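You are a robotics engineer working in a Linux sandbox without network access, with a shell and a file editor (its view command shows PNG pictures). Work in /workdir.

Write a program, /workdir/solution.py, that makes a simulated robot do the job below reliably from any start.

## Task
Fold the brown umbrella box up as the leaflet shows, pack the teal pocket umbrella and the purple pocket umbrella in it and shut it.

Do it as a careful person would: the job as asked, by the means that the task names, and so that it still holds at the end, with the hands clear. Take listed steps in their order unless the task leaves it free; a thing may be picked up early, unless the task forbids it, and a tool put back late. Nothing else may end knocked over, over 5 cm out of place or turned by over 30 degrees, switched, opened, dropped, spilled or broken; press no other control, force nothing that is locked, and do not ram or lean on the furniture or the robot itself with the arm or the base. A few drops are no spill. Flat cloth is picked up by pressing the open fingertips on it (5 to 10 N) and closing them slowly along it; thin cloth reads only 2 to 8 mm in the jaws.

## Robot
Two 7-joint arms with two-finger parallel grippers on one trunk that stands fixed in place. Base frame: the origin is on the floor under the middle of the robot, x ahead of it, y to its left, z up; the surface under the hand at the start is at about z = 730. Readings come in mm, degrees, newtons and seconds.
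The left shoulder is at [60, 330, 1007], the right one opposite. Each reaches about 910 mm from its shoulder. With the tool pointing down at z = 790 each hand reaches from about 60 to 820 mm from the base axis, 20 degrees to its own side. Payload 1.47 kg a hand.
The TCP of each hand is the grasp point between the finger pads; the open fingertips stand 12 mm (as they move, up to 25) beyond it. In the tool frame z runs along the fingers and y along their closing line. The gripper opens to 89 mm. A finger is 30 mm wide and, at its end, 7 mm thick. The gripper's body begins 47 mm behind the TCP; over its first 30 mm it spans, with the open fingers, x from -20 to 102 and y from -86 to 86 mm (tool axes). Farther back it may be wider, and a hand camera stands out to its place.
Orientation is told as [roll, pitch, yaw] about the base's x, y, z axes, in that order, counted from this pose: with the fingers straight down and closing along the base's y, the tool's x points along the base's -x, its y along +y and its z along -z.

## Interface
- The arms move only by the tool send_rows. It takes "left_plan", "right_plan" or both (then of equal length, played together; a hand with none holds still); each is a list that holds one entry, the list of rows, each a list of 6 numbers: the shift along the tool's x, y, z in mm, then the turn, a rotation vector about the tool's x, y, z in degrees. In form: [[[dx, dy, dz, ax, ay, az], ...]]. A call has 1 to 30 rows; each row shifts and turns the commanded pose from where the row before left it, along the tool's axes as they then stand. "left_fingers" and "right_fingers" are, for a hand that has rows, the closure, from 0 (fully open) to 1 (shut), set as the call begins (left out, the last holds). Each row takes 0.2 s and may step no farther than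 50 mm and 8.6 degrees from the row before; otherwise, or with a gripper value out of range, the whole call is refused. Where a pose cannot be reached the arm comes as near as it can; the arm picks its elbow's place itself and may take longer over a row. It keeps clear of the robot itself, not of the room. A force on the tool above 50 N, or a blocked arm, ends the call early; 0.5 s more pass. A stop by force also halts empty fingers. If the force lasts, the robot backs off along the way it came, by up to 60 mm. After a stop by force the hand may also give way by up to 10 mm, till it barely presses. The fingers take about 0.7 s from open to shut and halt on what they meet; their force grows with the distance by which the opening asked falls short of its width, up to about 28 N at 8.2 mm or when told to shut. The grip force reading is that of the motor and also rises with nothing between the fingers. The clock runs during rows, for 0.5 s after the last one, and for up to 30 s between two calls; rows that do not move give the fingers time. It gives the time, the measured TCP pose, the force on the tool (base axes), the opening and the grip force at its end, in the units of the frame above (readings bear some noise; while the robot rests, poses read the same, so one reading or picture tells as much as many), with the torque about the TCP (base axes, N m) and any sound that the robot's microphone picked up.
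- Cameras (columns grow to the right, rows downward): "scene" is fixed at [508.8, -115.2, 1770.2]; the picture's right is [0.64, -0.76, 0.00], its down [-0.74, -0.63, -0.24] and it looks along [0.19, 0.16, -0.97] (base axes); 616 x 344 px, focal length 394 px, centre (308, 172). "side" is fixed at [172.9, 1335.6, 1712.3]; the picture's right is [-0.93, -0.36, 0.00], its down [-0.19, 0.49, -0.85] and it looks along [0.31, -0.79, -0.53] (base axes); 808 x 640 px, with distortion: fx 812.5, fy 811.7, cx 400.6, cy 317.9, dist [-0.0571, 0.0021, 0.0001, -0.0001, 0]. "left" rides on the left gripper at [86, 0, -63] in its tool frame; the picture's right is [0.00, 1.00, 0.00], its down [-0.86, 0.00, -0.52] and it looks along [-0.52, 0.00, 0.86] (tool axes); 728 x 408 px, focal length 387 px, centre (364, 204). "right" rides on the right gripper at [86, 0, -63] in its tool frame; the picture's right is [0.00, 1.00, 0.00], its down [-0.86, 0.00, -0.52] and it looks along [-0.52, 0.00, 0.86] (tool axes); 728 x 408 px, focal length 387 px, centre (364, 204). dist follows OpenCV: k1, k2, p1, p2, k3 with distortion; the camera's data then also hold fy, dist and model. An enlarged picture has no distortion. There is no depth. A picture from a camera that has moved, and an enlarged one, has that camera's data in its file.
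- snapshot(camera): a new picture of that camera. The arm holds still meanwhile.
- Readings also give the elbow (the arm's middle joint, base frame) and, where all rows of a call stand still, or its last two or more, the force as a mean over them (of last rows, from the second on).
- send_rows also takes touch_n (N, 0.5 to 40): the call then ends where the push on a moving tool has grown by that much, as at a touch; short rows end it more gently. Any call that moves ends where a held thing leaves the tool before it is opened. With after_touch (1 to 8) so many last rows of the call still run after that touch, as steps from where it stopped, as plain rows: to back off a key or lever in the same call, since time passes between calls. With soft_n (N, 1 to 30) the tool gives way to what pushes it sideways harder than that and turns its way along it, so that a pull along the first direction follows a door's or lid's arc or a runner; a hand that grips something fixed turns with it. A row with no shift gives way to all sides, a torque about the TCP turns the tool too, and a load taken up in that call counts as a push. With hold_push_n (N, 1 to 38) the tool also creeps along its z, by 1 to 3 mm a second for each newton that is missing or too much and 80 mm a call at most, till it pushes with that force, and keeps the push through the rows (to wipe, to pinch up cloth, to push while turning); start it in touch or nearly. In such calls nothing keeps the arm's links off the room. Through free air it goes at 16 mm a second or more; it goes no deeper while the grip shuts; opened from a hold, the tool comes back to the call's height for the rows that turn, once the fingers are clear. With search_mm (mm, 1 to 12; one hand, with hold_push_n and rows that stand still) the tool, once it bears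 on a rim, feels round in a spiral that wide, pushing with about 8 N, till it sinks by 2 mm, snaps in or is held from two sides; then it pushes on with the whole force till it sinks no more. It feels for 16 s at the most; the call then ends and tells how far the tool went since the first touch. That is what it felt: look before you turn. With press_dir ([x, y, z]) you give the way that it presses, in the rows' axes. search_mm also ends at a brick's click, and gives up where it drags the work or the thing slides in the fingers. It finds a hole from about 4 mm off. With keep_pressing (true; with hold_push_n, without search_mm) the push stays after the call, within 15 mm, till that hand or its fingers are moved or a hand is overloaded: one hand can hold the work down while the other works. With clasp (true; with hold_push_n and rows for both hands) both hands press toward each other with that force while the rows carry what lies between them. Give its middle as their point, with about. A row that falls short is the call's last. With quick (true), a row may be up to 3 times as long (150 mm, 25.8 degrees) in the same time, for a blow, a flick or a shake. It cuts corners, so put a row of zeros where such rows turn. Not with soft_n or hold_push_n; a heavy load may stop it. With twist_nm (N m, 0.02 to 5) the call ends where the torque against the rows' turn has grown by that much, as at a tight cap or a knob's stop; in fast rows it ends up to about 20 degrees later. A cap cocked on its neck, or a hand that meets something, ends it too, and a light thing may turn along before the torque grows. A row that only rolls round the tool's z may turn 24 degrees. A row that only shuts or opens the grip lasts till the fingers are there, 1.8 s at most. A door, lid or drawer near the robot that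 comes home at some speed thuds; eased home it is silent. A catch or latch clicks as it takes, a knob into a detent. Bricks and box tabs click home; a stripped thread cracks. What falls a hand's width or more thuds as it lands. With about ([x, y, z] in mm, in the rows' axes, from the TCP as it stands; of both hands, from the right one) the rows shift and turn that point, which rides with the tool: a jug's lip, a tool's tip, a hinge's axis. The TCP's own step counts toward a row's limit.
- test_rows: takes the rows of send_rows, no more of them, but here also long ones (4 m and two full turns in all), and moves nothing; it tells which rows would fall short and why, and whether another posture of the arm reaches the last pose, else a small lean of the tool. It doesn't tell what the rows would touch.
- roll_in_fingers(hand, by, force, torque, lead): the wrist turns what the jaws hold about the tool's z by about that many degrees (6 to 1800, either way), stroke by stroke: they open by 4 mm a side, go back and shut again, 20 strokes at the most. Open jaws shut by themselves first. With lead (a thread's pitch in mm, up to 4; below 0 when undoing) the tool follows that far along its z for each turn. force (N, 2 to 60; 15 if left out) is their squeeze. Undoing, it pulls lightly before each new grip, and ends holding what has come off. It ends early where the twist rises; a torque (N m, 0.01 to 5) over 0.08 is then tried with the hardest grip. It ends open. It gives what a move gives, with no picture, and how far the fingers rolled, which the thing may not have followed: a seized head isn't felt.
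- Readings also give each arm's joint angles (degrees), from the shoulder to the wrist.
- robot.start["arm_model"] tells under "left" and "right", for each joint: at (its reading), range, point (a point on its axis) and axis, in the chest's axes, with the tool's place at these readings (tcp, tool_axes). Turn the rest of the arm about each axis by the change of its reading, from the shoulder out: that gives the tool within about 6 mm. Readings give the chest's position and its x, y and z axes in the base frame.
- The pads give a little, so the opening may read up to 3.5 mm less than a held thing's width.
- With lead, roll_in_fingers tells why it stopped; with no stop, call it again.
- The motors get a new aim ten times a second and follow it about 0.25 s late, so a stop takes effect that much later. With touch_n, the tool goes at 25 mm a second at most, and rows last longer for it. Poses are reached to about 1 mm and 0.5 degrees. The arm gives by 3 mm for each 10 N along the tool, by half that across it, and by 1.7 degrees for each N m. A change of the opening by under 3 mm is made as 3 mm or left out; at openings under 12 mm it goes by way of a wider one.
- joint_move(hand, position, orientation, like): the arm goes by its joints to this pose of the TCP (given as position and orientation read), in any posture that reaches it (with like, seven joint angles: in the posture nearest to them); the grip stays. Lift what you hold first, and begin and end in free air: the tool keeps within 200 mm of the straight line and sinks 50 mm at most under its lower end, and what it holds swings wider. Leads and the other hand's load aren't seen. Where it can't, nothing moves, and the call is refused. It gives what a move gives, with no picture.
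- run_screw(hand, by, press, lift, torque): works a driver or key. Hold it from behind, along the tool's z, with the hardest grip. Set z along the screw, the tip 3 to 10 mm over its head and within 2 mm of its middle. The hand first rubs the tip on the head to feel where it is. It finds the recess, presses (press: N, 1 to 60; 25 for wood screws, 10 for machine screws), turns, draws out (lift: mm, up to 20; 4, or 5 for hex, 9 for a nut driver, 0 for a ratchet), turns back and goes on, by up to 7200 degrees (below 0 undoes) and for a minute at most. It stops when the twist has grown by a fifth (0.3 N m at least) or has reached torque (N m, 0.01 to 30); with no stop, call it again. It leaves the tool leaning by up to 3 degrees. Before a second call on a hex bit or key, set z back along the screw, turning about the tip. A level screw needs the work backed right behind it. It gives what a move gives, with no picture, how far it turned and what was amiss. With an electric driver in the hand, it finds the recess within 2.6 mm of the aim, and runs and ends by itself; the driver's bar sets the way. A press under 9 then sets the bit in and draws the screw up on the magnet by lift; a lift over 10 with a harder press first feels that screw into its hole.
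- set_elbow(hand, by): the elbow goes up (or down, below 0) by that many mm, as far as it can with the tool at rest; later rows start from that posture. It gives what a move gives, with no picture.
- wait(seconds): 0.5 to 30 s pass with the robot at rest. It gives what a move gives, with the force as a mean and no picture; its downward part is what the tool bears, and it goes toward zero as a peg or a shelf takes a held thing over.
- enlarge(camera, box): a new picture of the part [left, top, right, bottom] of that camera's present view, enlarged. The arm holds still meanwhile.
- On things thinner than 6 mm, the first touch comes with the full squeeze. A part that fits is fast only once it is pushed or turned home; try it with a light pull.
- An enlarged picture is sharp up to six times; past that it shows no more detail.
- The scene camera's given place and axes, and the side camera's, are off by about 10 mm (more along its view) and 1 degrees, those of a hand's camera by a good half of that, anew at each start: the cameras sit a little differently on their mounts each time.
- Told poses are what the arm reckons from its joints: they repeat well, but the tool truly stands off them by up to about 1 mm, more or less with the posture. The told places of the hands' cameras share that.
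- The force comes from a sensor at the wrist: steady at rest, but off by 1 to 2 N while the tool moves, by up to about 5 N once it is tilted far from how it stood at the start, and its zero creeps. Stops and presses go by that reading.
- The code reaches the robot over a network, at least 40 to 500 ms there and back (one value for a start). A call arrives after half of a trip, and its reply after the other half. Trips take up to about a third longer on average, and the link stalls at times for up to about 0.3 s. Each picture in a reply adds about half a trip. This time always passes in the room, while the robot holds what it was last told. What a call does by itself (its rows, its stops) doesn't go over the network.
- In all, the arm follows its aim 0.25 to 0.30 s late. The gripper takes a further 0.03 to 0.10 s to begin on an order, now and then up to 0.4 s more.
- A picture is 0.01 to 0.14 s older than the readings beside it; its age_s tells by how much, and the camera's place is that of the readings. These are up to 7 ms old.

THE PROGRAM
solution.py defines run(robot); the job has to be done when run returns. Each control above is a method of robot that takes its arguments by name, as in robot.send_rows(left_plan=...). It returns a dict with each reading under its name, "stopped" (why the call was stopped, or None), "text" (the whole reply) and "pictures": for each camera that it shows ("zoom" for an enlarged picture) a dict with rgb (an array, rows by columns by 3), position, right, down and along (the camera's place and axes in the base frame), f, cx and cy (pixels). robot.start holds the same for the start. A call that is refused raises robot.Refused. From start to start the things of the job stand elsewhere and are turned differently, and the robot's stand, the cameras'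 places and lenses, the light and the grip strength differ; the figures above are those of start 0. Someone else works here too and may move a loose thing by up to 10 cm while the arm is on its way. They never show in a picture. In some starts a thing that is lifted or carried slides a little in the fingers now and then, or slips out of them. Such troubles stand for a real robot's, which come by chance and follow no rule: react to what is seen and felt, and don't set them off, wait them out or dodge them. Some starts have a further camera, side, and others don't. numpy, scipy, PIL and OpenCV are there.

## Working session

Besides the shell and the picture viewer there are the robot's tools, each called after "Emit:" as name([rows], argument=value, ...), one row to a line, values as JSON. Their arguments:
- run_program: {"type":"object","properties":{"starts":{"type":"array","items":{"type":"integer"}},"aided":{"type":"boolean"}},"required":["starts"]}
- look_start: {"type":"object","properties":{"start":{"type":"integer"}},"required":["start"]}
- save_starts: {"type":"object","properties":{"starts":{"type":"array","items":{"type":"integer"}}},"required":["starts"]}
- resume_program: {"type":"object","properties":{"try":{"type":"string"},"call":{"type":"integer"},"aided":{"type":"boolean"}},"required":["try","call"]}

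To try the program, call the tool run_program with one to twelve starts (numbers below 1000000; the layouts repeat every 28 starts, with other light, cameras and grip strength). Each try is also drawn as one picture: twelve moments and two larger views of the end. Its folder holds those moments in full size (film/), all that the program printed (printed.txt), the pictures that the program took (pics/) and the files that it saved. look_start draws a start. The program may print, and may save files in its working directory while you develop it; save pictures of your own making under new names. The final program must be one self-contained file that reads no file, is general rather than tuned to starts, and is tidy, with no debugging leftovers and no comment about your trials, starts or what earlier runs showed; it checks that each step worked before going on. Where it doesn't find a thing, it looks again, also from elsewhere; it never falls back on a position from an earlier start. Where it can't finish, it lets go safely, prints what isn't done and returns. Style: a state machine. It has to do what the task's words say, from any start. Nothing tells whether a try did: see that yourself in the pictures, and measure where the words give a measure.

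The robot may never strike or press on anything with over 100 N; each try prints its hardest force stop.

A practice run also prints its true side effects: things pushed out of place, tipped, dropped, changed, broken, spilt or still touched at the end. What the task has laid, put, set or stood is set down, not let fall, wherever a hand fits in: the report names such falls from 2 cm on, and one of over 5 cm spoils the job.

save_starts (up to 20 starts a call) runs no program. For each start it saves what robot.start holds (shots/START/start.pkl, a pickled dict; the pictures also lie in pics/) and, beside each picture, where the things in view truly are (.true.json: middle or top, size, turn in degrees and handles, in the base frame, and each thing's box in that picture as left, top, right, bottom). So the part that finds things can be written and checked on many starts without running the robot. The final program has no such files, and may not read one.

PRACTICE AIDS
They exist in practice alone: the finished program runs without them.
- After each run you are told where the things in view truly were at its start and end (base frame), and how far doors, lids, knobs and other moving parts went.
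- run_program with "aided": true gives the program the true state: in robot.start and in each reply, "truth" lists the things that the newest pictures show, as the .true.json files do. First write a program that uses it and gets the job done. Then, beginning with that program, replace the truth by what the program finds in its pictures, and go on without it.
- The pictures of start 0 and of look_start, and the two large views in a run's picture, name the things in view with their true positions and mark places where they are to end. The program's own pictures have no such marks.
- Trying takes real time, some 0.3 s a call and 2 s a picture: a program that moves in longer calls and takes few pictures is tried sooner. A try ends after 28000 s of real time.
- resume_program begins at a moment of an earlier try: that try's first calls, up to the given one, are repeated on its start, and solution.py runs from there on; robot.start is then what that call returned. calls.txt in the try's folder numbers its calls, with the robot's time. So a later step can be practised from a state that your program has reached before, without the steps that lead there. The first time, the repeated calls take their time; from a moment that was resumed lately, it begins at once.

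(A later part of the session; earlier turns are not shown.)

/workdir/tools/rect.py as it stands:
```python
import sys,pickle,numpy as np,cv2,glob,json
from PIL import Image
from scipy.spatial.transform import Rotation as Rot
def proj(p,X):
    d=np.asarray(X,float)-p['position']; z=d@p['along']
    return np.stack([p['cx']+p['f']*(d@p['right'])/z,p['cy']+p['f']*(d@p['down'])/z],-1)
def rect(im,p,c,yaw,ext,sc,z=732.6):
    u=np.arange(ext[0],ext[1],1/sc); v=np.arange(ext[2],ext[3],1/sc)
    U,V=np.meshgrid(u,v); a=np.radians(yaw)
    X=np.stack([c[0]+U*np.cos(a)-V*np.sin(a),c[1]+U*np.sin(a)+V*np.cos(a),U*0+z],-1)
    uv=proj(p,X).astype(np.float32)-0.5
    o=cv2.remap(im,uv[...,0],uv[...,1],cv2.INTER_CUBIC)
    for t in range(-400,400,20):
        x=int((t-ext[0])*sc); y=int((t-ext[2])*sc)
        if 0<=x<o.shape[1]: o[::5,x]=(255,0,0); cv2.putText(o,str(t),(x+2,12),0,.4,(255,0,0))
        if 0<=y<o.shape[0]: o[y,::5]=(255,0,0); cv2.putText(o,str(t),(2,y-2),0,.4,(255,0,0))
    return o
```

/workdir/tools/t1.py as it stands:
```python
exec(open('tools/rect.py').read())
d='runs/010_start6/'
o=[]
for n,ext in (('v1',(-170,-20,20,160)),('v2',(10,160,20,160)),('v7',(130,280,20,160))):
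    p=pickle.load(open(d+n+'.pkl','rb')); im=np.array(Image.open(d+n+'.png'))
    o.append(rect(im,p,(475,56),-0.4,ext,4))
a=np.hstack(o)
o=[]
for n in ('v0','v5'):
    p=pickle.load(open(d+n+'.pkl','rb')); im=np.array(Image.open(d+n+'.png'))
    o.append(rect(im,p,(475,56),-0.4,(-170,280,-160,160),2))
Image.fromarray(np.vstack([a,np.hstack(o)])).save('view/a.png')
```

```bash
cd /workdir && cat tools/lib0.py && cat tools/steps.py
```

```text
import numpy as np, json, pickle
from scipy.spatial.transform import Rotation as Rot
from PIL import Image
np.set_printoptions(suppress=True,precision=1,linewidth=200)
LOG=open('log.txt','w')
import builtins,time,re
DATA=[]
T0=time.time()
def print(*a): builtins.print(*a,file=LOG,flush=True)
R0=np.diag([-1.,1,-1])
def Rrpy(o): return Rot.from_euler('xyz',o,degrees=True).as_matrix()@R0
def rpyR(R): return Rot.from_matrix(R@R0).as_euler('xyz',degrees=True)
def Rx(a): return Rot.from_euler('x',a,degrees=True).as_matrix()
def Ry(a): return Rot.from_euler('y',a,degrees=True).as_matrix()
def Rz(a): return Rot.from_euler('z',a,degrees=True).as_matrix()
KNOWN=('stopped','text','time','chest position','chest axes','truth','pictures')
class Bot:
    def __init__(s,robot):
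        s.r=robot; s.last=robot.start; s.cmd={}; s.n=0; s.truth={}
        for h in('left','right'): s.cmd[h]=s.meas(h)
        s.tr(robot.start)
    def tr(s,r):
        t=r.get('truth')
        if t:
            for x in (t['things'] if isinstance(t,dict) else t): s.truth[x['name'].replace('brown umbrella ','')]=x
    def meas(s,h): return np.array(s.last[h+'_position'],float),Rrpy(s.last[h+'_orientation'])
    def rows(s,start,poses):
        p,R=start; out=[]
        for q,Q in poses:
            out.append([*(R.T@(q-p)),*Rot.from_matrix(R.T@Q).as_rotvec(degrees=True)]); p,R=q,Q
        return [[float(x) for x in r] for r in out]
    def go(s,left=None,right=None,step=45,turn=8,lf=None,rf=None,**kw):
        W={h:w for h,w in(('left',left),('right',right)) if w is not None}
        W={h:(w if isinstance(w,list) else [w]) for h,w in W.items()}
        n=max(len(w) for w in W.values())
        P={h:[] for h in W}; cur={h:s.cmd[h] for h in W}
        for i in range(n):
            k=1; T={h:W[h][min(i,len(W[h])-1)] for h in W}
            for h in W:
                k=max(k,int(np.ceil(np.linalg.norm(T[h][0]-cur[h][0])/step)),int(np.ceil(np.degrees(Rot.from_matrix(cur[h][1].T@T[h][1]).magnitude())/turn)))
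            for h in W:
                rv=Rot.from_matrix(cur[h][1].T@T[h][1]).as_rotvec()
                for j in range(1,k+1): P[h].append((cur[h][0]+(T[h][0]-cur[h][0])*j/k,cur[h][1]@Rot.from_rotvec(rv*j/k).as_matrix()))
                cur[h]=T[h]
        N=len(next(iter(P.values())))
        for a in range(0,N,30):
            args=dict(kw)
            for h in W:
                args[h+'_plan']=[s.rows(s.cmd[h],P[h][a:a+30])]
                f=lf if h=='left' else rf
                if f is not None: args[h+'_fingers']=f
            c0=dict(s.cmd)
            r=s.r.send_rows(**args); s.last=r; s.tr(r)
            for h in W: s.cmd[h]=P[h][a:a+30][-1]
            bad=[k+': '+str(v) for k,v in r.items() if k not in KNOWN and not k.startswith(('left_','right_')) and 'joints allow' not in k]
            bad=[x for x in bad if 'as much as was asked' not in x]
            bad=[x for x in bad if 'held thing left' not in x and 'stops so far' not in x]
            if bad: print('NOTE',bad)
            if r['stopped'] and 'held thing left' in r['stopped'] and not kw.get('touch_n'):
                i=int(re.search(r'stopped in row (\d+)',r['stopped']).group(1))-1
                for h in W: s.cmd[h]=s.meas(h)
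                return s.go(**{h:P[h][a+i:] for h in W},step=step,turn=turn,**kw)
            if r['stopped'] or any('out of reach' in k for k in r):
                m=re.search(r'stopped in row (\d+)',r['stopped'] or '')
                for h in W:
                    s.cmd[h]=s.meas(h)
                    if m and "on the row's line" in r['stopped']:
                        i=int(m.group(1))-1; L=[c0[h]]+P[h][a:a+30]; p0,p1=L[i][0],L[i+1][0]; d=p1-p0
                        if d@d>1e-6: s.cmd[h]=(p0+d*((s.cmd[h][0]-p0)@d)/(d@d),L[i][1])
                break
            DATA.append(({h:s.cmd[h] for h in s.cmd},{k:v for k,v in r.items() if k not in('pictures','truth','text')})); pickle.dump(DATA,open('data.pkl','wb'))
        return r
    def snap(s,cam,name=None,box=None):
        r=s.r.enlarge(camera=cam,box=box) if box else s.r.snapshot(camera=cam)
        s.tr(r); p=r['pictures']['zoom' if box else cam]
        if name:
            Image.fromarray(p['rgb']).save(name+'.png'); pickle.dump({k:v for k,v in p.items() if k!='rgb'},open(name+'.pkl','wb'))
        return p
def proj(p,X):
    d=np.asarray(X,float)-p['position']; z=d@p['along']
    return np.stack([p['cx']+p['f']*(d@p['right'])/z,p['cy']+p['f']*(d@p['down'])/z],-1)
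def tipz(gap):
    # fingertip reach beyond the TCP for an opening
    s=np.clip((gap/2-(44.4-35.465))/55.0,-1,1)
    return 12+np.sqrt(55.0**2-(gap/2-8.94)**2)-42.04
def st(b,h,tag=''):
    r=b.last; F=r.get(h+'_mean force',r[h+'_ft_force'])
    p,R=b.meas(h); Bm=b.B
    print(tag,h[0],'t%.1f'%r['time'],'tcp',np.round(Bm.T@(p-b.O),1),'cmd',np.round(Bm.T@(b.cmd[h][0]-b.O),1),'F',np.round(Bm.T@np.array(F),1),'gap',r[h+'_finger_gap'])
def ang(b,tag='',cam='scene'):
    b.truth={}
    if cam: b.snap(cam)
    else: b.tr(b.last)
    T=b.truth; o=''
    if 'box' in T: o='box %s yaw %s tilt %s'%(np.round(b.B.T@(np.array(T['box']['centre'])-b.O)),T['box']['yaw'],T['box']['tilt'])
    print('  ',tag,o,{''.join(w[0] for w in k.split()[1:])+('d' if k=='box lid' else ''):v['now'] for k,v in T.items() if 'now' in v and abs(v['now'])>0.5})
def setup(b):
    t=b.truth['box']; c=t['centre']; b.B=Rz(t['yaw']+90); b.O=np.array([c[0],c[1],730.])
def pose(b,pt,yaw=0,lean=(0,0),off=(0,0,24)):
    # lean: (toward +u, toward +v) of the hand's body, degrees
    R=b.B@Rot.from_rotvec([-lean[1],lean[0],0],degrees=True).as_matrix()@Rz(yaw)@R0
    return (b.O+b.B@np.array(pt,float)-R@np.array(off,float),R)

def down(b,h): return [float(x) for x in b.cmd[h][1].T@np.array([0,0,-1.])]
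def loc(b,h,off):
    p,R=b.meas(h); return b.B.T@(p+R@np.array(off,float)-b.O)
def sa(b,h,off,tag=''):
    r=b.last; F=r.get(h+'_mean force',r[h+'_ft_force']); b.tr(r); T=b.truth
    print(tag,h[0],'t%.0f'%r['time'],'at',fm(loc(b,h,off)),'cmd',fm(b.B.T@(b.cmd[h][0]+b.cmd[h][1]@np.array(off,float)-b.O)),'F',fm(b.B.T@np.array(F)),changes(b))
def fm(a): return ','.join('%.1f'%x for x in a)
def changes(b):
    T=b.truth; N={''.join(w[0] for w in k.split()[1:])+('id' if k=='box lid' else ''):int(round(v['now'])) for k,v in sorted(T.items()) if 'now' in v}
    N['box']='%d,%d,%d/%d/%d'%(*(b.B.T@(np.array(T['box']['centre'])-b.O)).round(),T['box']['yaw']+90,T['box']['tilt'])
    old=getattr(b,'old',{}); b.old=N
    return ' '.join('%s=%s'%(k,v) for k,v in N.items() if old.get(k,0)!=v)

SG={'left':1,'right':-1}
def force(b,h): r=b.last; return b.B.T@np.array(r.get(h+'_mean force',r[h+'_ft_force']))
def shifted(b,h,d): return (b.cmd[h][0]+b.B@np.array(d,float),b.cmd[h][1])
def refit(b):
    t=b.truth['box']; c=t['centre']; b.O=np.array([c[0],c[1],730.]); b.B=Rz(t['yaw']+90)
def hold(b,h,u,v,yaw,lean,P=28):
    H=lambda z:pose(b,(u,v,z),yaw,lean)
    b.go(**{h:[H(70),H(12)],h[0]+'f':1.0})
    b.go(**{h:H(-3)},touch_n=2,step=4)
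    b.go(**{h:[b.cmd[h]]*4},hold_push_n=P/2,press_dir=down(b,h),keep_pressing=True); sa(b,h,(0,0,24),'hold')
    F=force(b,h); g=P/max(F[2],5)*0.6
    p,R=b.cmd[h]; d=b.B@np.array([F[0]*g,F[1]*g,0])
    b.go(**{h:[(p+d*min(1,k/3),R) for k in range(1,7)]},hold_push_n=P,press_dir=down(b,h),keep_pressing=True); sa(b,h,(0,0,24),'hold')
def unhold(b,h,up=60):
    b.cmd[h]=b.meas(h); b.go(**{h:[shifted(b,h,(0,0,up))]*2}); sa(b,h,(0,0,24),'unhold'); b.cmd[h]=b.meas(h)
def closure(gap): return 1-gap/88.8
def zoom(b,name,pt=(0,0,20),half=70,cam='side'):
    if not hasattr(b,'cams'): b.cams={}
    if cam not in b.cams: b.cams[cam]=b.snap(cam)
    p=b.cams[cam]; c=proj(p,b.O+b.B@np.array(pt,float)); H,W=p['rgb'].shape[:2]; hh=half*H/W
    x=float(np.clip(c[0],half,W-half)); y=float(np.clip(c[1],hh,H-hh))
    b.snap(cam,name,[int(x-half),int(y-hh),int(x+half),int(y+hh)])
def wait(b,t): b.last=b.r.wait(seconds=t)
def hold(b,h,u,v,yaw,lean,gap=60,P=28,to=None):
    tz=tipz(gap); o=(0,0,tz)
    H=lambda z:pose(b,(u,v,z),yaw,lean,o)
    b.go(**{h:[H(75),H(14)],h[0]+'f':closure(gap)})
    b.go(**{h:H(-3)},touch_n=2,step=4)
    W=[b.cmd[h]]*4
    if to is not None:
        p,R=b.cmd[h]; a0=np.degrees(np.arctan2(b.B[1,0],b.B[0,0])); n=12
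        for k in range(1,n+1):
            Q=Rz((to[2]-a0)*k/n); c=b.O+(np.array([to[0],to[1],730.])-b.O)*k/n
            W.append((c+Q@(p-b.O),Q@R))
        W+=[W[-1]]*2
    b.go(**{h:W},hold_push_n=P/2,press_dir=down(b,h),keep_pressing=True); sa(b,h,o,'hold')
    F=force(b,h); g=P/max(F[2],5)*0.6 if to is None else 0.9
    p,R=b.cmd[h]; d=b.B@np.array([F[0]*g,F[1]*g,0])
    b.go(**{h:[(p+d*min(1,k/3),R) for k in range(1,7)]},hold_push_n=P,press_dir=down(b,h),keep_pressing=True); sa(b,h,o,'hold')
    refit(b)
def unhold(b,h,up=85):
    b.cmd[h]=b.meas(h); b.go(**{h:[shifted(b,h,(0,0,up))]*2}); b.cmd[h]=b.meas(h)
def flapup(b,h,hinge,out,L,top,yaw,gap=50,dwell=5,pre=7,rtop=35):
    # hinge: (u,v) middle of the crease; out: unit vector from the crease to the free edge; L: width
    hinge=np.array(hinge,float); out=np.array(out,float); tz=tipz(gap); M=(-15,0,tz)
    def P(r,z,rho=0,psi=0):
        R=b.B@Rz(yaw)@R0@Rz(psi)@Rx(rho)
        return (b.O+b.B@np.array([*(hinge+out*r),z])-R@np.array(M,float),R)
    def Q(phi,r=rtop,pre=2):
        a=np.radians(phi); return P(r*np.cos(a)+(1.3-pre)*np.sin(a),1.3+r*np.sin(a)-(1.3-pre)*np.cos(a))
    k=(gap/2+3)/28
    b.go(**{h:[P(L+11,60),P(L+6,5,0,3)],h[0]+'f':closure(gap)})
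    b.go(**{h:P(L+6,-5,0,3)},touch_n=2,step=3); z0=loc(b,h,M)[2]; sa(b,h,M,'table')
    b.go(**{h:[P(L-pre,z0-.6,0,3)]*2},step=6); sa(b,h,M,'edge')
    b.go(**{h:[P(L-pre,z0+5.5*k,-8,3)]*2+[P(L-pre-1,z0+5.5*k,-8,-3)]*2},step=3,turn=3); sa(b,h,M,'AB')
    W=[]
    for phi in (20,30,45,60,75,90):
        a=np.radians(phi); W+=[P(L*np.cos(a)+1.3*np.sin(a)-(pre if phi<50 else 4),min(L*np.sin(a)-7,rtop-2),0,-3 if phi<25 else 0)]
    b.go(**{h:W},step=5,turn=4); sa(b,h,M,'up')
    b.go(**{h:[Q(p) for p in range(100,top,10)]+[Q(top)]*2},step=8)
    more=2; t0=None
    for it in range(12):
        at=loc(b,h,M); x=(at[:2]-hinge)@out; z=at[2]-1.3; rr=np.hypot(x,z); now=np.degrees(np.arctan2(z,x)+np.arcsin(1.3/rr)); sa(b,h,M,'at%.0f'%now)
        if now>top-2.5 and t0 is None: t0=b.last['time']
        if t0 and b.last['time']-t0>dwell: break
        more+=np.radians(top-now)*rr*1.2*(abs(top-now)>1)
        b.go(**{h:[Q(top,pre=more)]*(6 if t0 else 2)},step=5)
    b.go(**{h:[Q(p,pre=0) for p in range(top-10,89,-15)]+[P(22,rtop+2),P(22,75)]},step=20); sa(b,h,M,'free')
def ear(b,h,e,top,yaw,z=22,dwell=4,r=38):
    s=SG[h]; piv=np.array([63.2*e,(101.5+2)*s]); R=pose(b,(0,0,0),yaw)[1]
    cs=np.array([[x,y,0] for x,y in ((15,6.1),(8,13.2))]); cs=np.vstack([cs*[i,j,1] for i in(1,-1) for j in (1,-1)])@(b.B.T@R).T
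    def P(phi,off=0,z=z):
        a=np.radians(phi); t=np.array([e*np.cos(a),-s*np.sin(a)]); n=np.array([e*np.sin(a),s*np.cos(a)])
        w=np.exp(-(cs[:,:2]@n)/2); sup=w@cs[:,:2]/w.sum()
        c=piv+t*(r-sup@t*0.6)+n*(1.3+off-(cs[:,:2]@n).min())
        return pose(b,(*c,z),yaw)
    b.go(**{h:[P(-25,off=8,z=75),P(-25,off=8)],h[0]+'f':1.0})
    b.go(**{h:[P(p) for p in (-15,0,15,30,45,60)]},step=10); sa(b,h,(0,0,24),'ear')
    b.go(**{h:[P(p) for p in list(range(75,top,15))+[top,top]]},step=10); wait(b,dwell); sa(b,h,(0,0,24),'ear')
    b.go(**{h:[P(p,off=2) for p in range(top-15,89,-20)]+[P(85,off=3),P(85,off=3,z=75)]},step=20); sa(b,h,(0,0,24),'free')
def carry(b,h,s,to,yaw,u=0,n=1):
    H=lambda z:pose(b,(u,102.5*s,z),yaw,off=(0,0,24))
    b.go(**{h:[H(85),H(18)],h[0]+'f':closure(40)})
    r=b.go(**{h:[H(18)]*4,h[0]+'f':1.0}); print('gap',r[h+'_finger_gap'])
    p,R=b.cmd[h]; a0=np.degrees(np.arctan2(b.B[1,0],b.B[0,0])); W=[]
    for k in range(1,11):
        Q=Rz((to[2]-a0)*k/10); c=b.O+(np.array([to[0],to[1],730.])-b.O)*k/10
        W.append((c+Q@(p-b.O),Q@R))
    b.go(**{h:W+[W[-1]]}); sa(b,h,(0,0,24),'carried')
    b.go(**{h:[b.cmd[h]]*2,h[0]+'f':closure(40)}); b.go(**{h:shifted(b,h,(0,0,70))}); refit(b); print('to',to,'now',b.O,b.truth['box']['yaw']+90)
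def nudge(b,h,yaw):
    s=SG[h]; P=lambda v,z:pose(b,(0,s*v,z),yaw,off=(-15,0,24))
    b.go(**{h:[P(120,75),P(118,28),P(100,28),P(100,28),P(100,28),P(115,28),P(115,75)]},step=15); sa(b,h,(-15,0,24),'nudged')
def front(b,h,v,yaw,lean):
    o=(0,0,24); ro=13.2
    P=lambda u,z:pose(b,(u,v,z),yaw,lean,off=o)
    b.go(**{h:[P(-156-ro-12,75),P(-156-ro-6,8)]},lf=1.0); b.go(**{h:P(-156-ro-6,-16)},touch_n=3,step=6); sa(b,h,o,'down')
    def A(phi,pre): a=np.radians(phi); return P(-66.6-89.4*np.cos(a)-1.3*np.sin(a)+pre-ro,89.4*np.sin(a)-16)
    b.go(**{h:[A(0,2.5)]*2},step=5); sa(b,h,o,'edge')
    b.go(**{h:[A(p,2.5) for p in (5,10,15,20,30,45,60,75,90)]},step=8); sa(b,h,o,'raise')
    for i,w in enumerate([(-57,73),(-42,72),(-35,61),(-32,49),(-28,39)]):
        r=b.go(**{h:[P(*w)]*2},step=6); sa(b,h,o,'k%d'%i)
        if i in (1,2,4): b.snap(h,'l%d'%i); zoom(b,'z%d'%i,(-60,60,40),50)
        if np.linalg.norm(force(b,h))>20: return
    wait(b,5); sa(b,h,o,'held')
    b.go(**{h:[P(-30,50),P(-40,70),P(-60,95)]},step=15); sa(b,h,o,'free'); b.snap(h,'l9'); zoom(b,'z9',(-60,60,40),50)
def pinchhold(b,h,u,yaw,P=20,vin=101):
    s=SG[h]; o=(0,0,24); H=lambda z,v=102.5:pose(b,(u,v*s,z),yaw,off=o)
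    b.go(**{h:[H(85),H(10)],h[0]+'f':closure(30)})
    r=b.go(**{h:[H(10,vin)]*3,h[0]+'f':1.0}); sa(b,h,o,'pinch gap %.1f'%r[h+'_finger_gap'])
def lock(b,h,v,yaw,lean=(0,0)):
    P=lambda u2,z,g:pose(b,(u2-g/2,v,z),yaw,lean,off=(0,0,tipz(g)))
    o=(0,0,23.6)
    b.go(**{h:[P(-68,85,46)],h[0]+'f':closure(46)})
    for w in [(-66,60),(-50,55),(-36,46),(-30,38),(-30,28),(-33,20)]:
        b.go(**{h:[P(*w,46)]*2},step=6); sa(b,h,o,'f')
    b.snap(h,'l0')
    for i,w in enumerate([(-38,14,34),(-44,10,25),(-50,9,18),(-56,9,13),(-63,9,0)]):
        r=b.go(**{h:[P(*w)]*3,h[0]+'f':closure(w[2])},step=6); sa(b,h,o,'g%.1f %.1f'%(r[h+'_finger_gap'],r[h+'_finger_force'])); b.snap(h,'l%d'%(i+1))
        print([k+str(r[k]) for k in r if 'sound' in k or 'click' in str(r[k]) and k!='text'])
    wait(b,3)
    b.go(**{h:[b.cmd[h]]*3,h[0]+'f':closure(40)}); sa(b,h,o,'open')
    b.go(**{h:shifted(b,h,(0,0,80))}); sa(b,h,o,'free'); b.snap(h,'l9')
def letgo(b,h,gap=30,up=85):
    b.cmd[h]=b.meas(h); b.go(**{h:[b.cmd[h]]*2,h[0]+'f':closure(gap)}); unhold(b,h,up)
def seat(b,h,v,yaw):
    o=(0,0,24); P=lambda z:pose(b,(-62,v,z),yaw,off=o)
    b.go(**{h:[P(70),P(52)],h[0]+'f':1.0})
    r=b.go(**{h:P(30)},touch_n=20,step=4); sa(b,h,o,'seat'); print(r['text'][-400:])
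    b.go(**{h:P(85)}); sa(b,h,o,'seated')
def grabturn(b,h,yaw,to,via=None):
    o=(0,0,24); H=lambda z:pose(b,(-63,0,z),yaw,off=o)
    b.go(**{h:[H(85),H(15)],h[0]+'f':closure(40)})
    r=b.go(**{h:[H(15)]*4,h[0]+'f':1.0}); print('gap',r[h+'_finger_gap'])
    p,R=b.cmd[h]; a0=np.degrees(np.arctan2(b.B[1,0],b.B[0,0])); W=[]; m=b.O+b.B@[100,0,0]; m1=np.array([to[0],to[1],730.])+Rz(to[2])@[100,0,0]
    for k in range(1,16):
        Q=Rz((to[2]-a0)*k/15); c=m+(m1-m)*k/15
        W.append((c+Q@(p-m),Q@R))
    b.go(**{h:W+[W[-1]]}); sa(b,h,o,'carried')
    b.go(**{h:[b.cmd[h]]*2,h[0]+'f':closure(40)}); b.go(**{h:shifted(b,h,(0,0,70))}); b.snap('scene'); refit(b); print('to',to,'now',b.O,b.truth['box']['yaw']+90)
def liftlid(b,h):
    o=(0,0,24)
    def P(beta,lean,z=6):
        a=np.radians(beta); return pose(b,(66.6+166*np.cos(a)-(z-1.3)*np.sin(a),0,1.3+166*np.sin(a)+(z-1.3)*np.cos(a)),90,(-lean,0),off=o)
    b.go(**{h:[P(0,0,75),P(0,0,7)],h[0]+'f':closure(30)})
    r=b.go(**{h:[P(0,0,7)]*3,h[0]+'f':1.0}); sa(b,h,o,'gap %.1f'%r[h+'_finger_gap'])
    b.go(**{h:[P(x,x,7) for x in (5,10,15,20)]},step=12); sa(b,h,o,'20')
    b.go(**{h:[P(x,x,7) for x in (25,30,35,40)]},step=15); wait(b,3); sa(b,h,o,'45')
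    b.go(**{h:[P(x,x,7) for x in (35,30,25,20)]},step=20); sa(b,h,o,'25')
    b.go(**{h:[b.cmd[h]]*2,h[0]+'f':closure(30)}); b.go(**{h:P(20,20,60)}); sa(b,h,o,'free')
def pushlid(b,h):
    o=(15,0,24); o=(-15,0,24)
    P=lambda u,z:pose(b,(u,0,z),180,off=o)
    def A(phi,pre): a=np.radians(phi); return P(66.6+167.3*np.cos(a)+1.3*np.sin(a)-pre,167.3*np.sin(a)-20)
    b.go(**{h:[P(250,130),P(243,15)],h[0]+'f':1.0})
    b.go(**{h:[A(p,1) for p in (12,16,20,25,30,35,40,45)]},step=15); sa(b,h,o,'45')
    b.go(**{h:[A(p,1) for p in (50,55,60,70,80,90)]},step=20); sa(b,h,o,'90')
    b.go(**{h:[P(35,145)]*2},step=15); wait(b,4); sa(b,h,o,'over')
    b.go(**{h:[P(70,147),P(120,150),P(170,160)]},step=25); sa(b,h,o,'free')
def pack(b,h,name,us,yaw0):
    t=b.truth[name]; c=np.array(t['centre']); a=(t['yaw']+90+90)%180-90
    G=lambda z:(np.array([c[0],c[1],730+z+23.3]),Rz(yaw0+a)@R0); o=(0,0,23.3)
    b.go(**{h:[G(200),G(110),G(10)],h[0]+'f':closure(70)})
    r=b.go(**{h:[G(10)]*4,h[0]+'f':1.0}); sa(b,h,o,'gap %.1f'%r[h+'_finger_gap']); g=r[h+'_finger_gap']
    b.go(**{h:[G(60),G(200)]})
    P=lambda u,z:pose(b,(u,0,z),yaw0-90,off=o)
    b.go(**{h:[P(us[0],200),P(us[0],60),P(us[0],us[2]),P(us[1],us[2]),P(us[1],us[2])]},step=30); sa(b,h,o,'in')
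    b.go(**{h:P(us[1],0)},touch_n=4,step=4); sa(b,h,o,'down')
    b.go(**{h:[b.cmd[h]]*3,h[0]+'f':closure(g+5)}); sa(b,h,o,'open')
    b.go(**{h:shifted(b,h,(0,0,45))},step=15); b.go(**{h:shifted(b,h,(0,0,140))}); b.snap(h,name[:4]+'3'); sa(b,h,o,'out'); refit(b)
    print(name,fm(b.B.T@(np.array(b.truth[name]['centre'])-b.O)),b.truth[name]['yaw'],b.truth[name]['tilt'])
```

```bash
cd /workdir && ls runs && echo && sed -n '/^def run/,$p' runs/023_start6/solution.py && echo ------- && cat runs/023_start6/log.txt && echo ------ && cat tools/exp_shut.py && cat runs/030_start6/log.txt
```

```text
003_start3
004_start3
005_start7
006_start7
007_start7
008_start7
009_start7
010_start6
010_start7
011_start6
012_start6
013_start6
014_start6
015_start6
016_start6
016_start7
017_start6
018_start6
019_start6
020_start0
020_start6
021_start0
021_start6
022_start6
023_start6
024_start6
025_start6
026_start6
027_start6
028_start6
029_start6
030_start6

def run(robot):
    b=Bot(robot); b.snap('scene'); b.snap('left'); setup(b)
    unhold(b,'right',90); refit(b)
    b.go(right=pose(b,(25,-102,95),-180))
    pinchhold(b,'right',25,-180); refit(b)
    b.go(left=pose(b,(-150,60,90),270))
    front(b,'left',25,270,(0,10))
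-------
pinch gap 2.7 r t169 at 25.3,-101.3,4.7 cmd 25.0,-101.0,4.8 F 0.1,0.3,-0.1 lbe=91 lfe=77 ls=85 rbe=91 rfe=80 rs=90 box=0,0,2/0/0
hold r t171 at 27.6,-99.4,4.4 cmd 25.0,-101.0,4.8 F -3.9,-3.2,16.9 box=2,2,1/0/0
down l t176 at -175.3,25.0,-15.9 cmd -175.2,25.0,-16.0 F 0.1,0.0,0.0 box=0,0,1/0/0
edge l t177 at -169.8,26.1,-16.3 cmd -166.7,25.0,-16.0 F -3.7,0.8,0.4 box=1,0,1/0/0
raise l t181 at -79.6,25.5,73.5 cmd -78.6,25.0,73.4 F -1.9,-0.5,-0.3 fw=83 iw=6 lfe=88 ls=80 rfe=89 wt=7 box=3,1,1/-1/0
k0 l t183 at -54.6,25.3,71.7 cmd -52.0,25.0,73.0 F -5.2,0.9,0.5 fw=91 iw=12 lfe=94 rfe=100 wt=18 box=5,2,1/-2/0
k1 l t184 at -39.0,24.9,72.2 cmd -37.0,25.0,72.0 F -5.6,-0.4,1.2 fw=92 lfe=96 rfe=108 wt=33 box=7,2,1/-2/0
k2 l t186 at -31.8,24.7,62.7 cmd -30.0,25.0,61.0 F -4.8,0.1,3.2 lfe=100 ls=81 wt=53
k3 l t187 at -28.1,24.3,52.9 cmd -28.0,25.0,49.0 F -4.3,1.6,7.5 fw=91 iw=21 ls=84 rfe=107 wt=64
k4 l t189 at -24.7,23.9,45.9 cmd -27.0,25.0,39.0 F -3.1,0.1,11.1 iw=40 lfe=99 ls=85 rfe=102 wt=62
k5 l t190 at -27.0,23.8,34.6 cmd -30.0,25.0,30.0 F 0.7,-0.8,5.0 iw=38 lfe=94 ls=89 rfe=90 wt=87
holder r t190 at 25.1,-101.0,4.1 cmd 19.7,-104.4,4.8 F -0.9,-0.4,19.3 box=0,0,1/-2/0
k6 l t191 at -31.8,23.8,27.5 cmd -34.0,25.0,24.0 F 0.8,-0.8,4.2 fw=90 lfe=93 ls=90 wt=94 box=0,1,1/-2/0
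k7 l t192 at -33.9,23.7,22.9 cmd -38.0,25.0,18.0 F 2.1,0.4,6.4 iw=42 lfe=92 wt=97 box=-1,1,1/-2/0
k8 l t194 at -36.0,23.5,19.7 cmd -42.0,25.0,13.0 F 4.6,-0.1,8.0 iw=50 lfe=90 wt=98
k9 l t196 at -38.8,23.4,16.0 cmd -45.0,25.0,10.0 F 4.9,-0.2,7.3 iw=58 box=-2,1,1/-1/0
k10 l t197 at -39.8,23.2,15.5 cmd -48.0,25.0,8.0 F 7.1,0.0,9.3 fw=89 box=-3,1,1/-1/0
k11 l t198 at -42.6,22.7,15.5 cmd -51.0,25.0,8.0 F 7.8,-1.6,7.6 iw=59 box=-5,1,1/0/0
k12 l t200 at -44.7,22.4,15.6 cmd -54.0,25.0,8.0 F 8.9,-2.0,6.3 fw=88 iw=60 wt=97 box=-7,2,1/1/0
k13 l t201 at -46.5,21.8,15.7 cmd -57.0,25.0,8.0 F 10.6,-1.4,7.1 box=-8,2,1/1/0
free l t211 at -26.3,25.2,90.0 cmd -25.0,25.0,90.0 F -0.3,-0.1,-0.3 fw=52 iw=34 lfe=83 ls=85 rfe=86 rs=89 wt=57
------
def shut(b,h):
    o=(-15,0,24)
    P=lambda u,z:pose(b,(u,0,z),180,off=o)
    G=lambda u,z:pose(b,(u,0,z),-360,(-25,0),off=o)
    def A(phi,pre): a=np.radians(phi); return P(66.6+167.3*np.cos(a)+1.3*np.sin(a)-pre,167.3*np.sin(a)-20)
    b.go(**{h:[P(230,160),P(215,80)],h[0]+'f':1.0},right=[G(-110,120),G(-90,63)],rf=1.0)
    b.go(**{h:[A(p,1) for p in (40,45,50,55,60,70,80,90)]},step=20); sa(b,h,o,'90')
    def L(lam,back=0,rho=95):
        a=np.radians(lam); return P(66.6+back-rho*np.sin(a)+1.3*np.cos(a),44.4+rho*np.cos(a)+1.3*np.sin(a))
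    b.go(**{h:[L(x) for x in (10,20,30,40,50,60)]},step=15); sa(b,h,o,'L60'); refit(b)
    b.go(**{h:[L(70)]*2},step=15); sa(b,h,o,'L70')
    b.go(right=[G(-70,63),G(-54,63),G(-54,63)],step=8); sa(b,'right',o,'guide')
    for i,lam in enumerate([75,79,83,87,90,92,94]):
        if lam==83: b.go(right=[G(-70,63),G(-100,70)],step=15); sa(b,'right',o,'away')
        b.go(**{h:[L(lam)]*2},step=15); sa(b,h,o,'L%d'%lam)
        if lam in (79,92): zoom(b,'z%d'%i,(0,0,50),110)
        if np.linalg.norm(force(b,h))>20: break
    wait(b,5); sa(b,h,o,'held')
    b.go(**{h:shifted(b,h,(0,0,10))},step=3); sa(b,h,o,'up10')
    b.go(**{h:shifted(b,h,(0,0,120))}); sa(b,h,o,'free'); wait(b,10); sa(b,h,o,'free'); zoom(b,'z20',(0,0,50),110)
def run(robot):
    b=Bot(robot); b.snap('scene'); b.snap('left'); setup(b)
    b.go(left=pose(b,(260,0,200),180),right=pose(b,(-160,0,200),-360))
    shut(b,'left')
90 l t436 at 67.4,-0.8,148.4 cmd 66.9,0.0,147.3 F 1.1,-0.1,0.4 bw=83 fw=89 iw=92 lfe=90 llw=80 ls=89 lid=10 lf=88 rfe=90 rlw=82 rs=89 wt=87 box=0,0,1/90/0
L60 l t439 at -14.6,-0.9,94.6 cmd -15.0,-0.0,93.0 F 0.6,0.3,2.4 bw=91 lbe=90 llw=86 lid=53 rbe=90 rlw=86 box=-16,-1,1/90/0
L70 l t440 at -21.3,-0.9,79.2 cmd -22.2,-0.0,78.1 F 0.7,0.1,0.7 llw=87 lid=68 rlw=87 box=-1,0,1/90/0
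guide r t442 at -54.7,0.1,62.5 cmd -54.0,-0.0,63.0 F -1.3,-0.1,0.1 lf=102
L75 l t443 at -24.0,-0.8,71.3 cmd -24.8,-0.0,70.2 F 2.5,-0.5,2.4 lid=74 lf=101
L79 l t444 at -26.1,-0.9,67.6 cmd -26.4,-0.0,63.8 F 3.4,0.3,4.8 lid=76 lf=100
away r t446 at -100.7,0.3,69.6 cmd -100.0,-0.0,70.0 F 0.1,0.1,-0.1 lid=78 lf=97
L83 l t447 at -26.6,-0.5,58.6 cmd -27.5,-0.0,57.3 F 0.6,0.0,0.7 bw=90 lid=82 lf=96
L87 l t448 at -27.6,-0.8,52.0 cmd -28.2,-0.0,50.7 F -0.4,-0.2,1.6 bw=91 lid=86 lf=94
L90 l t450 at -27.6,-0.7,46.8 cmd -28.4,-0.0,45.7 F -0.9,-0.0,1.0 lid=89 lf=91
L92 l t451 at -27.7,-0.7,44.9 cmd -28.4,-0.0,42.4 F 0.2,0.2,3.3 lid=90 lf=90
L94 l t452 at -27.6,-0.6,42.5 cmd -28.3,-0.0,39.1 F 1.1,1.6,5.6 llw=88 lid=92 lf=88 rlw=88
held l t458 at -27.6,-0.7,42.5 cmd -28.3,-0.0,39.1 F 1.0,1.5,5.7 
up10 l t459 at -27.1,-0.7,49.8 cmd -28.3,-0.0,49.1 F 0.1,0.0,-0.5 bw=87 llw=87 lid=91 rlw=87
free l t460 at -27.3,-0.3,169.6 cmd -28.3,-0.0,169.1 F 0.3,-0.1,0.0 
free l t471 at -27.5,-0.6,169.6 cmd -28.3,-0.0,169.1 F 0.1,0.0,-0.2 
```

```bash
cd /workdir && cat tools/vt.py /tmp/t1.py /tmp/t2.py tools/sheet.py; cat shots/6/pics/000_scene.true.json | head -c 3000; ls shots/6/pics
```

```text
import sys,pickle,json,glob,os
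exec(''.join(open('/workdir/src/'+f).read() for f in sorted(os.listdir('/workdir/src')) if f.endswith('.py')))
from PIL import Image
np.set_printoptions(suppress=True,precision=2,linewidth=200)
def load(path):
    p=pickle.load(open(path+'.pkl','rb')); p['rgb']=np.array(Image.open(path+'.png').convert('RGB')); return p
exec(open('/workdir/tools/vt.py').read())
import time
for st,pl in ((6,(475,56,730,0)),(7,(524,27,730,0))):
    m=np.zeros(6); P=[load(f'/workdir/runs/010_start{st}/v{i}') for i in range(9)]; V=[View(p,m) for p in P]
    S=box_solids({})
    def project(x,v): return [v.pixels(placed(s,x[:4]),x[4:]) for s in S]
    t=time.time(); x,sd,ag=fit(V,'card',project,[*pl,*m],[20,20,.5,5,5,5,5,.7,.7,.7],(30,20,12,6,4,4)); print(x,sd,ag,time.time()-t)
    m[:]=x[4:]
    for v in V:
        y,sd,ag=fit([v],'card',lambda y,v:[v.pixels(placed(s,[y[0],y[1],x[2],y[2]])) for s in S],x[[0,1,3]],[20,20,5]); print('  ',v.position,v.axes[:,2],y,sd,ag)
    pickle.dump(x,open(f'/tmp/cal{st}.pkl','wb'))
exec(open('/workdir/tools/vt.py').read())
st=6; x=pickle.load(open(f'/tmp/cal{st}.pkl','rb')); m=x[4:]
def ortho(i,u0,u1,v0,v1,k=6):
    p=load(f'/workdir/runs/010_start{st}/v{i}'); v=View(p,m)
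    U,Vv=np.meshgrid(np.arange(u0,u1,1/k),np.arange(v1,v0,-1/k))
    px=v.pixels(placed(np.stack([U,Vv,U*0+2.6],-1),x[:4])).astype(np.float32)
    im=cv2.remap(p['rgb'],px[...,0],px[...,1],cv2.INTER_CUBIC)
    for n,pa in PANELS.items():
        q=np.array([((a-u0)*k,(v1-b)*k) for a,b in pa[3]]); cv2.polylines(im,[np.round(q*8).astype(np.int32)],True,(255,0,255),1,cv2.LINE_AA,3)
    for a in range(-200,300,10):
        if u0<=a<u1: cv2.putText(im,str(a),(int((a-u0)*k)-10,12),0,.35,(0,0,0)); cv2.line(im,(int((a-u0)*k),14),(int((a-u0)*k),22),(0,0,0))
        if v0<=a<v1: cv2.putText(im,str(a),(0,int((v1-a)*k)+3),0,.35,(0,0,0)); cv2.line(im,(24,int((v1-a)*k)),(32,int((v1-a)*k)),(0,0,0))
    return im
A=np.hstack([ortho(1,-170,-20,25,155),ortho(2,-20,130,25,155)]); B=np.hstack([ortho(4,50,200,25,155),ortho(7,130,280,25,155)])
Image.fromarray(np.vstack([A,B])).save('/workdir/view/a.png')
import sys,glob
from PIL import Image,ImageDraw
cols=int(sys.argv[1]); w=int(sys.argv[2]); fs=sys.argv[3:]
ims=[Image.open(f).convert('RGB') for f in fs]; ims=[m.resize((w,int(m.height*w/m.width)),Image.LANCZOS) for m in ims]
rows=[ims[i:i+cols] for i in range(0,len(ims),cols)]
W=Image.new('RGB',(cols*w,sum(max(m.height for m in r) for r in rows))); y=0; k=0
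for r in rows:
    for i,m in enumerate(r):
        W.paste(m,(i*w,y)); ImageDraw.Draw(W).text((i*w+3,y+2),fs[k].split('/')[-1][:-4],fill=(255,0,0)); k+=1
    y+=max(m.height for m in r)
W.save('view/a.png')
{"time_s": 0.0, "things": [{"name": "brown umbrella box", "centre": [475.0, 56.0, 731.0], "size": [203.0, 133.0, 3.0], "yaw": -90.0, "tilt": 0, "foot_top_z": [730.0, 733.0], "box": [271, 165, 350, 222]}, {"name": "teal pocket umbrella", "centre": [526.0, 321.0, 744.0], "size": [46.0, 170.0, 28.0], "yaw": -71.0, "tilt": 0, "foot_top_z": [730.0, 758.0], "box": [195, 165, 227, 206]}, {"name": "brown umbrella box inside", "top": [476.0, 56.0, 733.0], "size": [176.0, 96.0], "yaw": -90.0}, {"name": "purple pocket umbrella", "centre": [518.0, -217.0, 744.0], "size": [46.0, 170.0, 28.0], "yaw": -91.0, "tilt": 0, "foot_top_z": [730.0, 758.0], "box": [388, 131, 412, 180]}, {"name": "brown umbrella box right side", "centre": [474.0, -67.0, 731.0], "moves": "turns", "axis": [-1.0, 0.01, 0.0], "pivot": [474.0, -45.0, 731.0], "now": 0.0, "shut_open": [90.0, 0.0], "box": [341, 163, 364, 209]}, {"name": "brown umbrella box right front ear", "centre": [384.0, -66.0, 731.0], "handles": [[363.0, -62.0, 731.0]], "moves": "turns", "axis": [0.01, 1.0, 0.0], "pivot": [411.0, -67.0, 731.0], "now": -0.0, "shut_open": [90.0, 0.0], "box": [351, 207, 366, 228]}, {"name": "brown umbrella box left front ear", "centre": [385.0, 180.0, 731.0], "handles": [[364.0, 171.0, 731.0]], "moves": "turns", "axis": [0.01, 1.0, 0.0], "pivot": [412.0, 181.0, 731.0], "now": -0.0, "shut_open": [90.0, 0.0], "box": [268, 226, 282, 244]}, {"name": "brown umbrella box right back ear", "centre": [561.0, -67.0, 731.0], "handles": [[580.0, -63.0, 731.0]], "moves": "turns", "axis": [-0.01, -1.0, 0.0], "pivot": [537.0, -68.0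, 731.0], "now": 0.0, "shut_open": [90.0, 0.0], "box": [339, 147, 355, 166]}, {"name": "brown umbrella box left side", "centre": [475.0, 180.0, 731.0], "moves": "turns", "axis": [1.0, -0.01, 0.0], "pivot": [475.0, 158.0, 731.0], "now": 0.0, "shut_open": [90.0, 0.0], "box": [257, 179, 278, 218]}, {"name": "brown umbrella box front wall", "centre": [386.0, 57.0, 731.0], "moves": "turns", "axis": [0.01, 1.0, 0.0], "pivot": [408.0, 57.0, 731.0], "now": -0.0, "shut_open": [90.0, 0.0], "box": [280, 210, 353, 239]}, {"name": "brown umbrella box left back ear", "centre": [563.0, 179.0, 731.0], "handles": [[581.0, 170.0, 731.0]], "moves": "turns", "axis": [-0.01, -1.0, 0.0], "pivot": [538.0, 180.0, 731.0], "now": 0.0, "shut_open": [90.0, 0.0], "box": [256, 162, 270, 181]}, {"name": "brown umbrella box wall top", "centre": [361.0, 57.0, 731.0], "moves": "turns", "axis": [0.01, 1.0, 0.0], "pivot": [365.0, 57.0, 731.0], "now": -0.0, "shut_open": [90.0, 0.0], "box": [283, 226, 352, 241]}, {"name": "brown umbrella box inner wall", "centre": [337.0, 57.0, 731.0], "handles": [[324.0, 57.0, 731.0]], "moves": "turns", "axis": [0.01, 1.0, 0.0], "pivot": [358.0, 57.0, 731.0], "now": 0.0, "shut_open": [90.0, 0.0], "box": [284, 228, 354, 255]}, {"name": "brown umbrella box right lid wing", "centre": [648.0, -58.0, 731.0], "handles": [[657.0, -69.0, 731.0]], "moves": "turns", "axis": [-1.0, 0.01, 0.0], "000_left.json
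000_left.png
000_left.true.json
000_right.json
000_right.png
000_right.true.json
000_scene.json
000_scene.png
000_scene.true.json
000_side.json
000_side.png
000_side.true.json
```

View /workdir/start0/pics/000_scene.png

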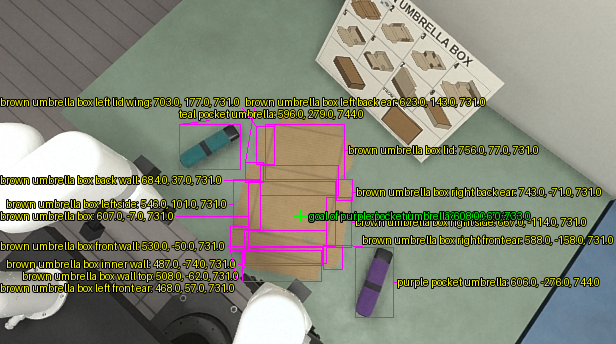

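```bash
cd /workdir && for r in 021_start6 021_start0 024_start6 025_start6 027_start6; do echo "=== $r"; sed -n '/^def run/,$p' runs/$r/solution.py; done; echo; echo "=== 023 defs"; awk '/^def pinchhold/{c++} /^def front/{d++} {if(c>=2||d>=2)print}' runs/023_start6/solution.py | sed -n '1,40p'
```

```text
=== 021_start6
def run(robot):
    b=Bot(robot); setup(b); var=b.O[0]>500; top=141 if var else 145
    W=lambda y,a:(np.array([450.,y,950]),Rz(a)@R0)
    b.go(right=[W(-300,y) for y in (-90,-180,-270)],left=[W(300,y) for y in (90,180,270)],rf=1.0,lf=1.0)
    b.snap('scene'); to=(b.O[0]-56,b.O[1],0)
    hold(b,'right',0,-45,-270,(0,-20),gap=0)
    flapup(b,'left',(0,101.5),(0,1),43,top,270,dwell=6); unhold(b,'right'); b.go(right=pose(b,(0,-200,100),-270)); refit(b)
    carry(b,'left',1,to,180)
    hold(b,'left',0,45,270,(0,20),gap=0)
    flapup(b,'right',(0,-101.5),(0,-1),43,top,-270,dwell=6)
    ear(b,'right',-1,135,-270); ear(b,'right',1,160,-270); nudge(b,'right',-270)
    hold(b,'right',47,-25,-270,(0,-25),gap=0); unhold(b,'left')
    ear(b,'left',1,160,270); ear(b,'left',-1,135,270); nudge(b,'left',270)
    b.snap('left','h0'); refit(b)
    b.go(left=pose(b,(-150,60,90),270))
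    front(b,'left',25,270,(0,10))
=== 021_start0
def run(robot):
    b=Bot(robot); setup(b); var=b.O[0]>500; top=141 if var else 145
    W=lambda y,a:(np.array([450.,y,950]),Rz(a)@R0)
    b.go(right=[W(-300,y) for y in (-90,-180,-270)],left=[W(300,y) for y in (90,180,270)],rf=1.0,lf=1.0)
    b.snap('scene'); to=(b.O[0]-56,b.O[1],0)
    hold(b,'right',0,-45,-270,(0,-20),gap=0)
    flapup(b,'left',(0,101.5),(0,1),43,top,270,dwell=6); unhold(b,'right'); b.go(right=pose(b,(0,-200,100),-270)); refit(b)
    carry(b,'left',1,to,180)
    hold(b,'left',0,45,270,(0,20),gap=0)
    flapup(b,'right',(0,-101.5),(0,-1),43,top,-270,dwell=6)
    ear(b,'right',-1,135,-270); ear(b,'right',1,160,-270); nudge(b,'right',-270)
    hold(b,'right',47,-25,-270,(0,-25),gap=0); unhold(b,'left')
    ear(b,'left',1,160,270); ear(b,'left',-1,135,270); nudge(b,'left',270)
    b.snap('left','h0'); refit(b)
    b.go(left=pose(b,(-150,60,90),270))
    front(b,'left',25,270,(0,10))
=== 024_start6
def run(robot):
    b=Bot(robot); b.snap('scene'); b.snap('left'); setup(b)
    lock(b,'left',10,270)
=== 025_start6
def run(robot):
    b=Bot(robot); b.snap('scene'); b.snap('left'); setup(b)
    seat(b,'left',10,270)
    letgo(b,'right'); b.go(left=pose(b,(100,150,100),270),right=pose(b,(100,-120,100),-270)); b.snap('scene'); refit(b)
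    hold(b,'right',175,-30,-270,(0,-20),gap=0)
    flapup(b,'left',(182,97),(0,1),33,140,270,gap=40,rtop=26)
    hold(b,'left',175,45,270,(0,20),gap=0); unhold(b,'right')
    flapup(b,'right',(182,-97),(0,-1),33,140,-270,gap=40,rtop=26)
    unhold(b,'left'); b.go(left=(np.array([450,330,950.]),Rz(270)@R0),right=pose(b,(0,-60,95),-270)); b.snap('scene'); refit(b)
    grabturn(b,'right',-270,(425,-55,90))
    hold(b,'right',160,0,-360,(-20,0),gap=0)
    flapup(b,'left',(232.6,0),(1,0),34.5,150,180,gap=50,rtop=27)
    b.snap('scene','s0'); b.snap('side','s1')
=== 027_start6
def run(robot):
    b=Bot(robot); b.snap('scene'); b.snap('left'); setup(b)
    unhold(b,'right'); b.go(right=pose(b,(-20,0,100),-360,(-25,0)),left=pose(b,(240,0,90),90))
    hold(b,'right',-20,0,-360,(-25,0),gap=0)
    liftlid(b,'left'); pushlid(b,'left')
    unhold(b,'right'); b.go(right=pose(b,(-160,0,200),-270),left=pose(b,(200,0,200),90)); b.snap('scene'); refit(b)
    pack(b,'left','teal pocket umbrella',(28,41,18),180); b.go(left=pose(b,(260,0,200),90)); refit(b)
    pack(b,'right','purple pocket umbrella',(-16,-23,30),-180)
    b.go(right=pose(b,(-160,0,200),-270))
    b.snap('scene','s0'); b.snap('side','s1')

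=== 023 defs
def pinchhold(b,h,u,yaw,P=20,vin=101):
    s=SG[h]; o=(0,0,24); H=lambda z,v=102.5:pose(b,(u,v*s,z),yaw,off=o)
    b.go(**{h:[H(85),H(8)],h[0]+'f':closure(30)})
    b.go(**{h:[H(8,vin)]*2,h[0]+'f':closure(14)})
    b.go(**{h:H(-3,vin)},touch_n=2,step=4)
    r=b.go(**{h:[b.cmd[h]]*3,h[0]+'f':1.0}); sa(b,h,o,'pinch gap %.1f'%r[h+'_finger_gap'])
    b.go(**{h:[b.cmd[h]]*5},hold_push_n=P,press_dir=down(b,h),keep_pressing=True); sa(b,h,o,'hold')
def front(b,h,v,yaw,lean):
    o=(0,0,24); ro=13.2
    P=lambda u,z:pose(b,(u,v,z),yaw,lean,off=o)
    b.go(**{h:[P(-156-ro-12,75),P(-156-ro-6,8)]},lf=1.0); b.go(**{h:P(-156-ro-6,-16)},touch_n=3,step=6); sa(b,h,o,'down')
    def A(phi,pre): a=np.radians(phi); return P(-66.6-89.4*np.cos(a)-1.3*np.sin(a)+pre-ro,89.4*np.sin(a)-16)
    b.go(**{h:[A(0,2.5)]*2},step=5); sa(b,h,o,'edge')
    b.go(**{h:[A(p,2.5) for p in (5,10,15,20,30,45,60,75,90)]},step=8); sa(b,h,o,'raise')
    for i,w in enumerate([(-52,73),(-37,72),(-30,61),(-28,49),(-27,39),(-30,30),(-34,24),(-38,18),(-42,13),(-45,10),(-48,8),(-51,8),(-54,8),(-57,8)]):
        if i==6: refit(b); sa(b,'right',o,'holder')
        r=b.go(**{h:[P(*w)]*2},step=6); sa(b,h,o,'k%d'%i)
        if i in (8,11,13): zoom(b,'z%d'%i,(-50,0,40),90); b.snap(h,'l%d'%i)
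        if np.linalg.norm(force(b,h))>30: break
    wait(b,5)
    b.go(**{h:[P(-35,12),P(-25,30),P(-25,90)]},step=10); sa(b,h,o,'free'); b.snap(h,'l20'); zoom(b,'z20',(-50,0,40),90)
def run(robot):
    b=Bot(robot); b.snap('scene'); b.snap('left'); setup(b)
    unhold(b,'right',90); refit(b)
    b.go(right=pose(b,(25,-102,95),-180))
    pinchhold(b,'right',25,-180); refit(b)
    b.go(left=pose(b,(-150,60,90),270))
    front(b,'left',25,270,(0,10))
```

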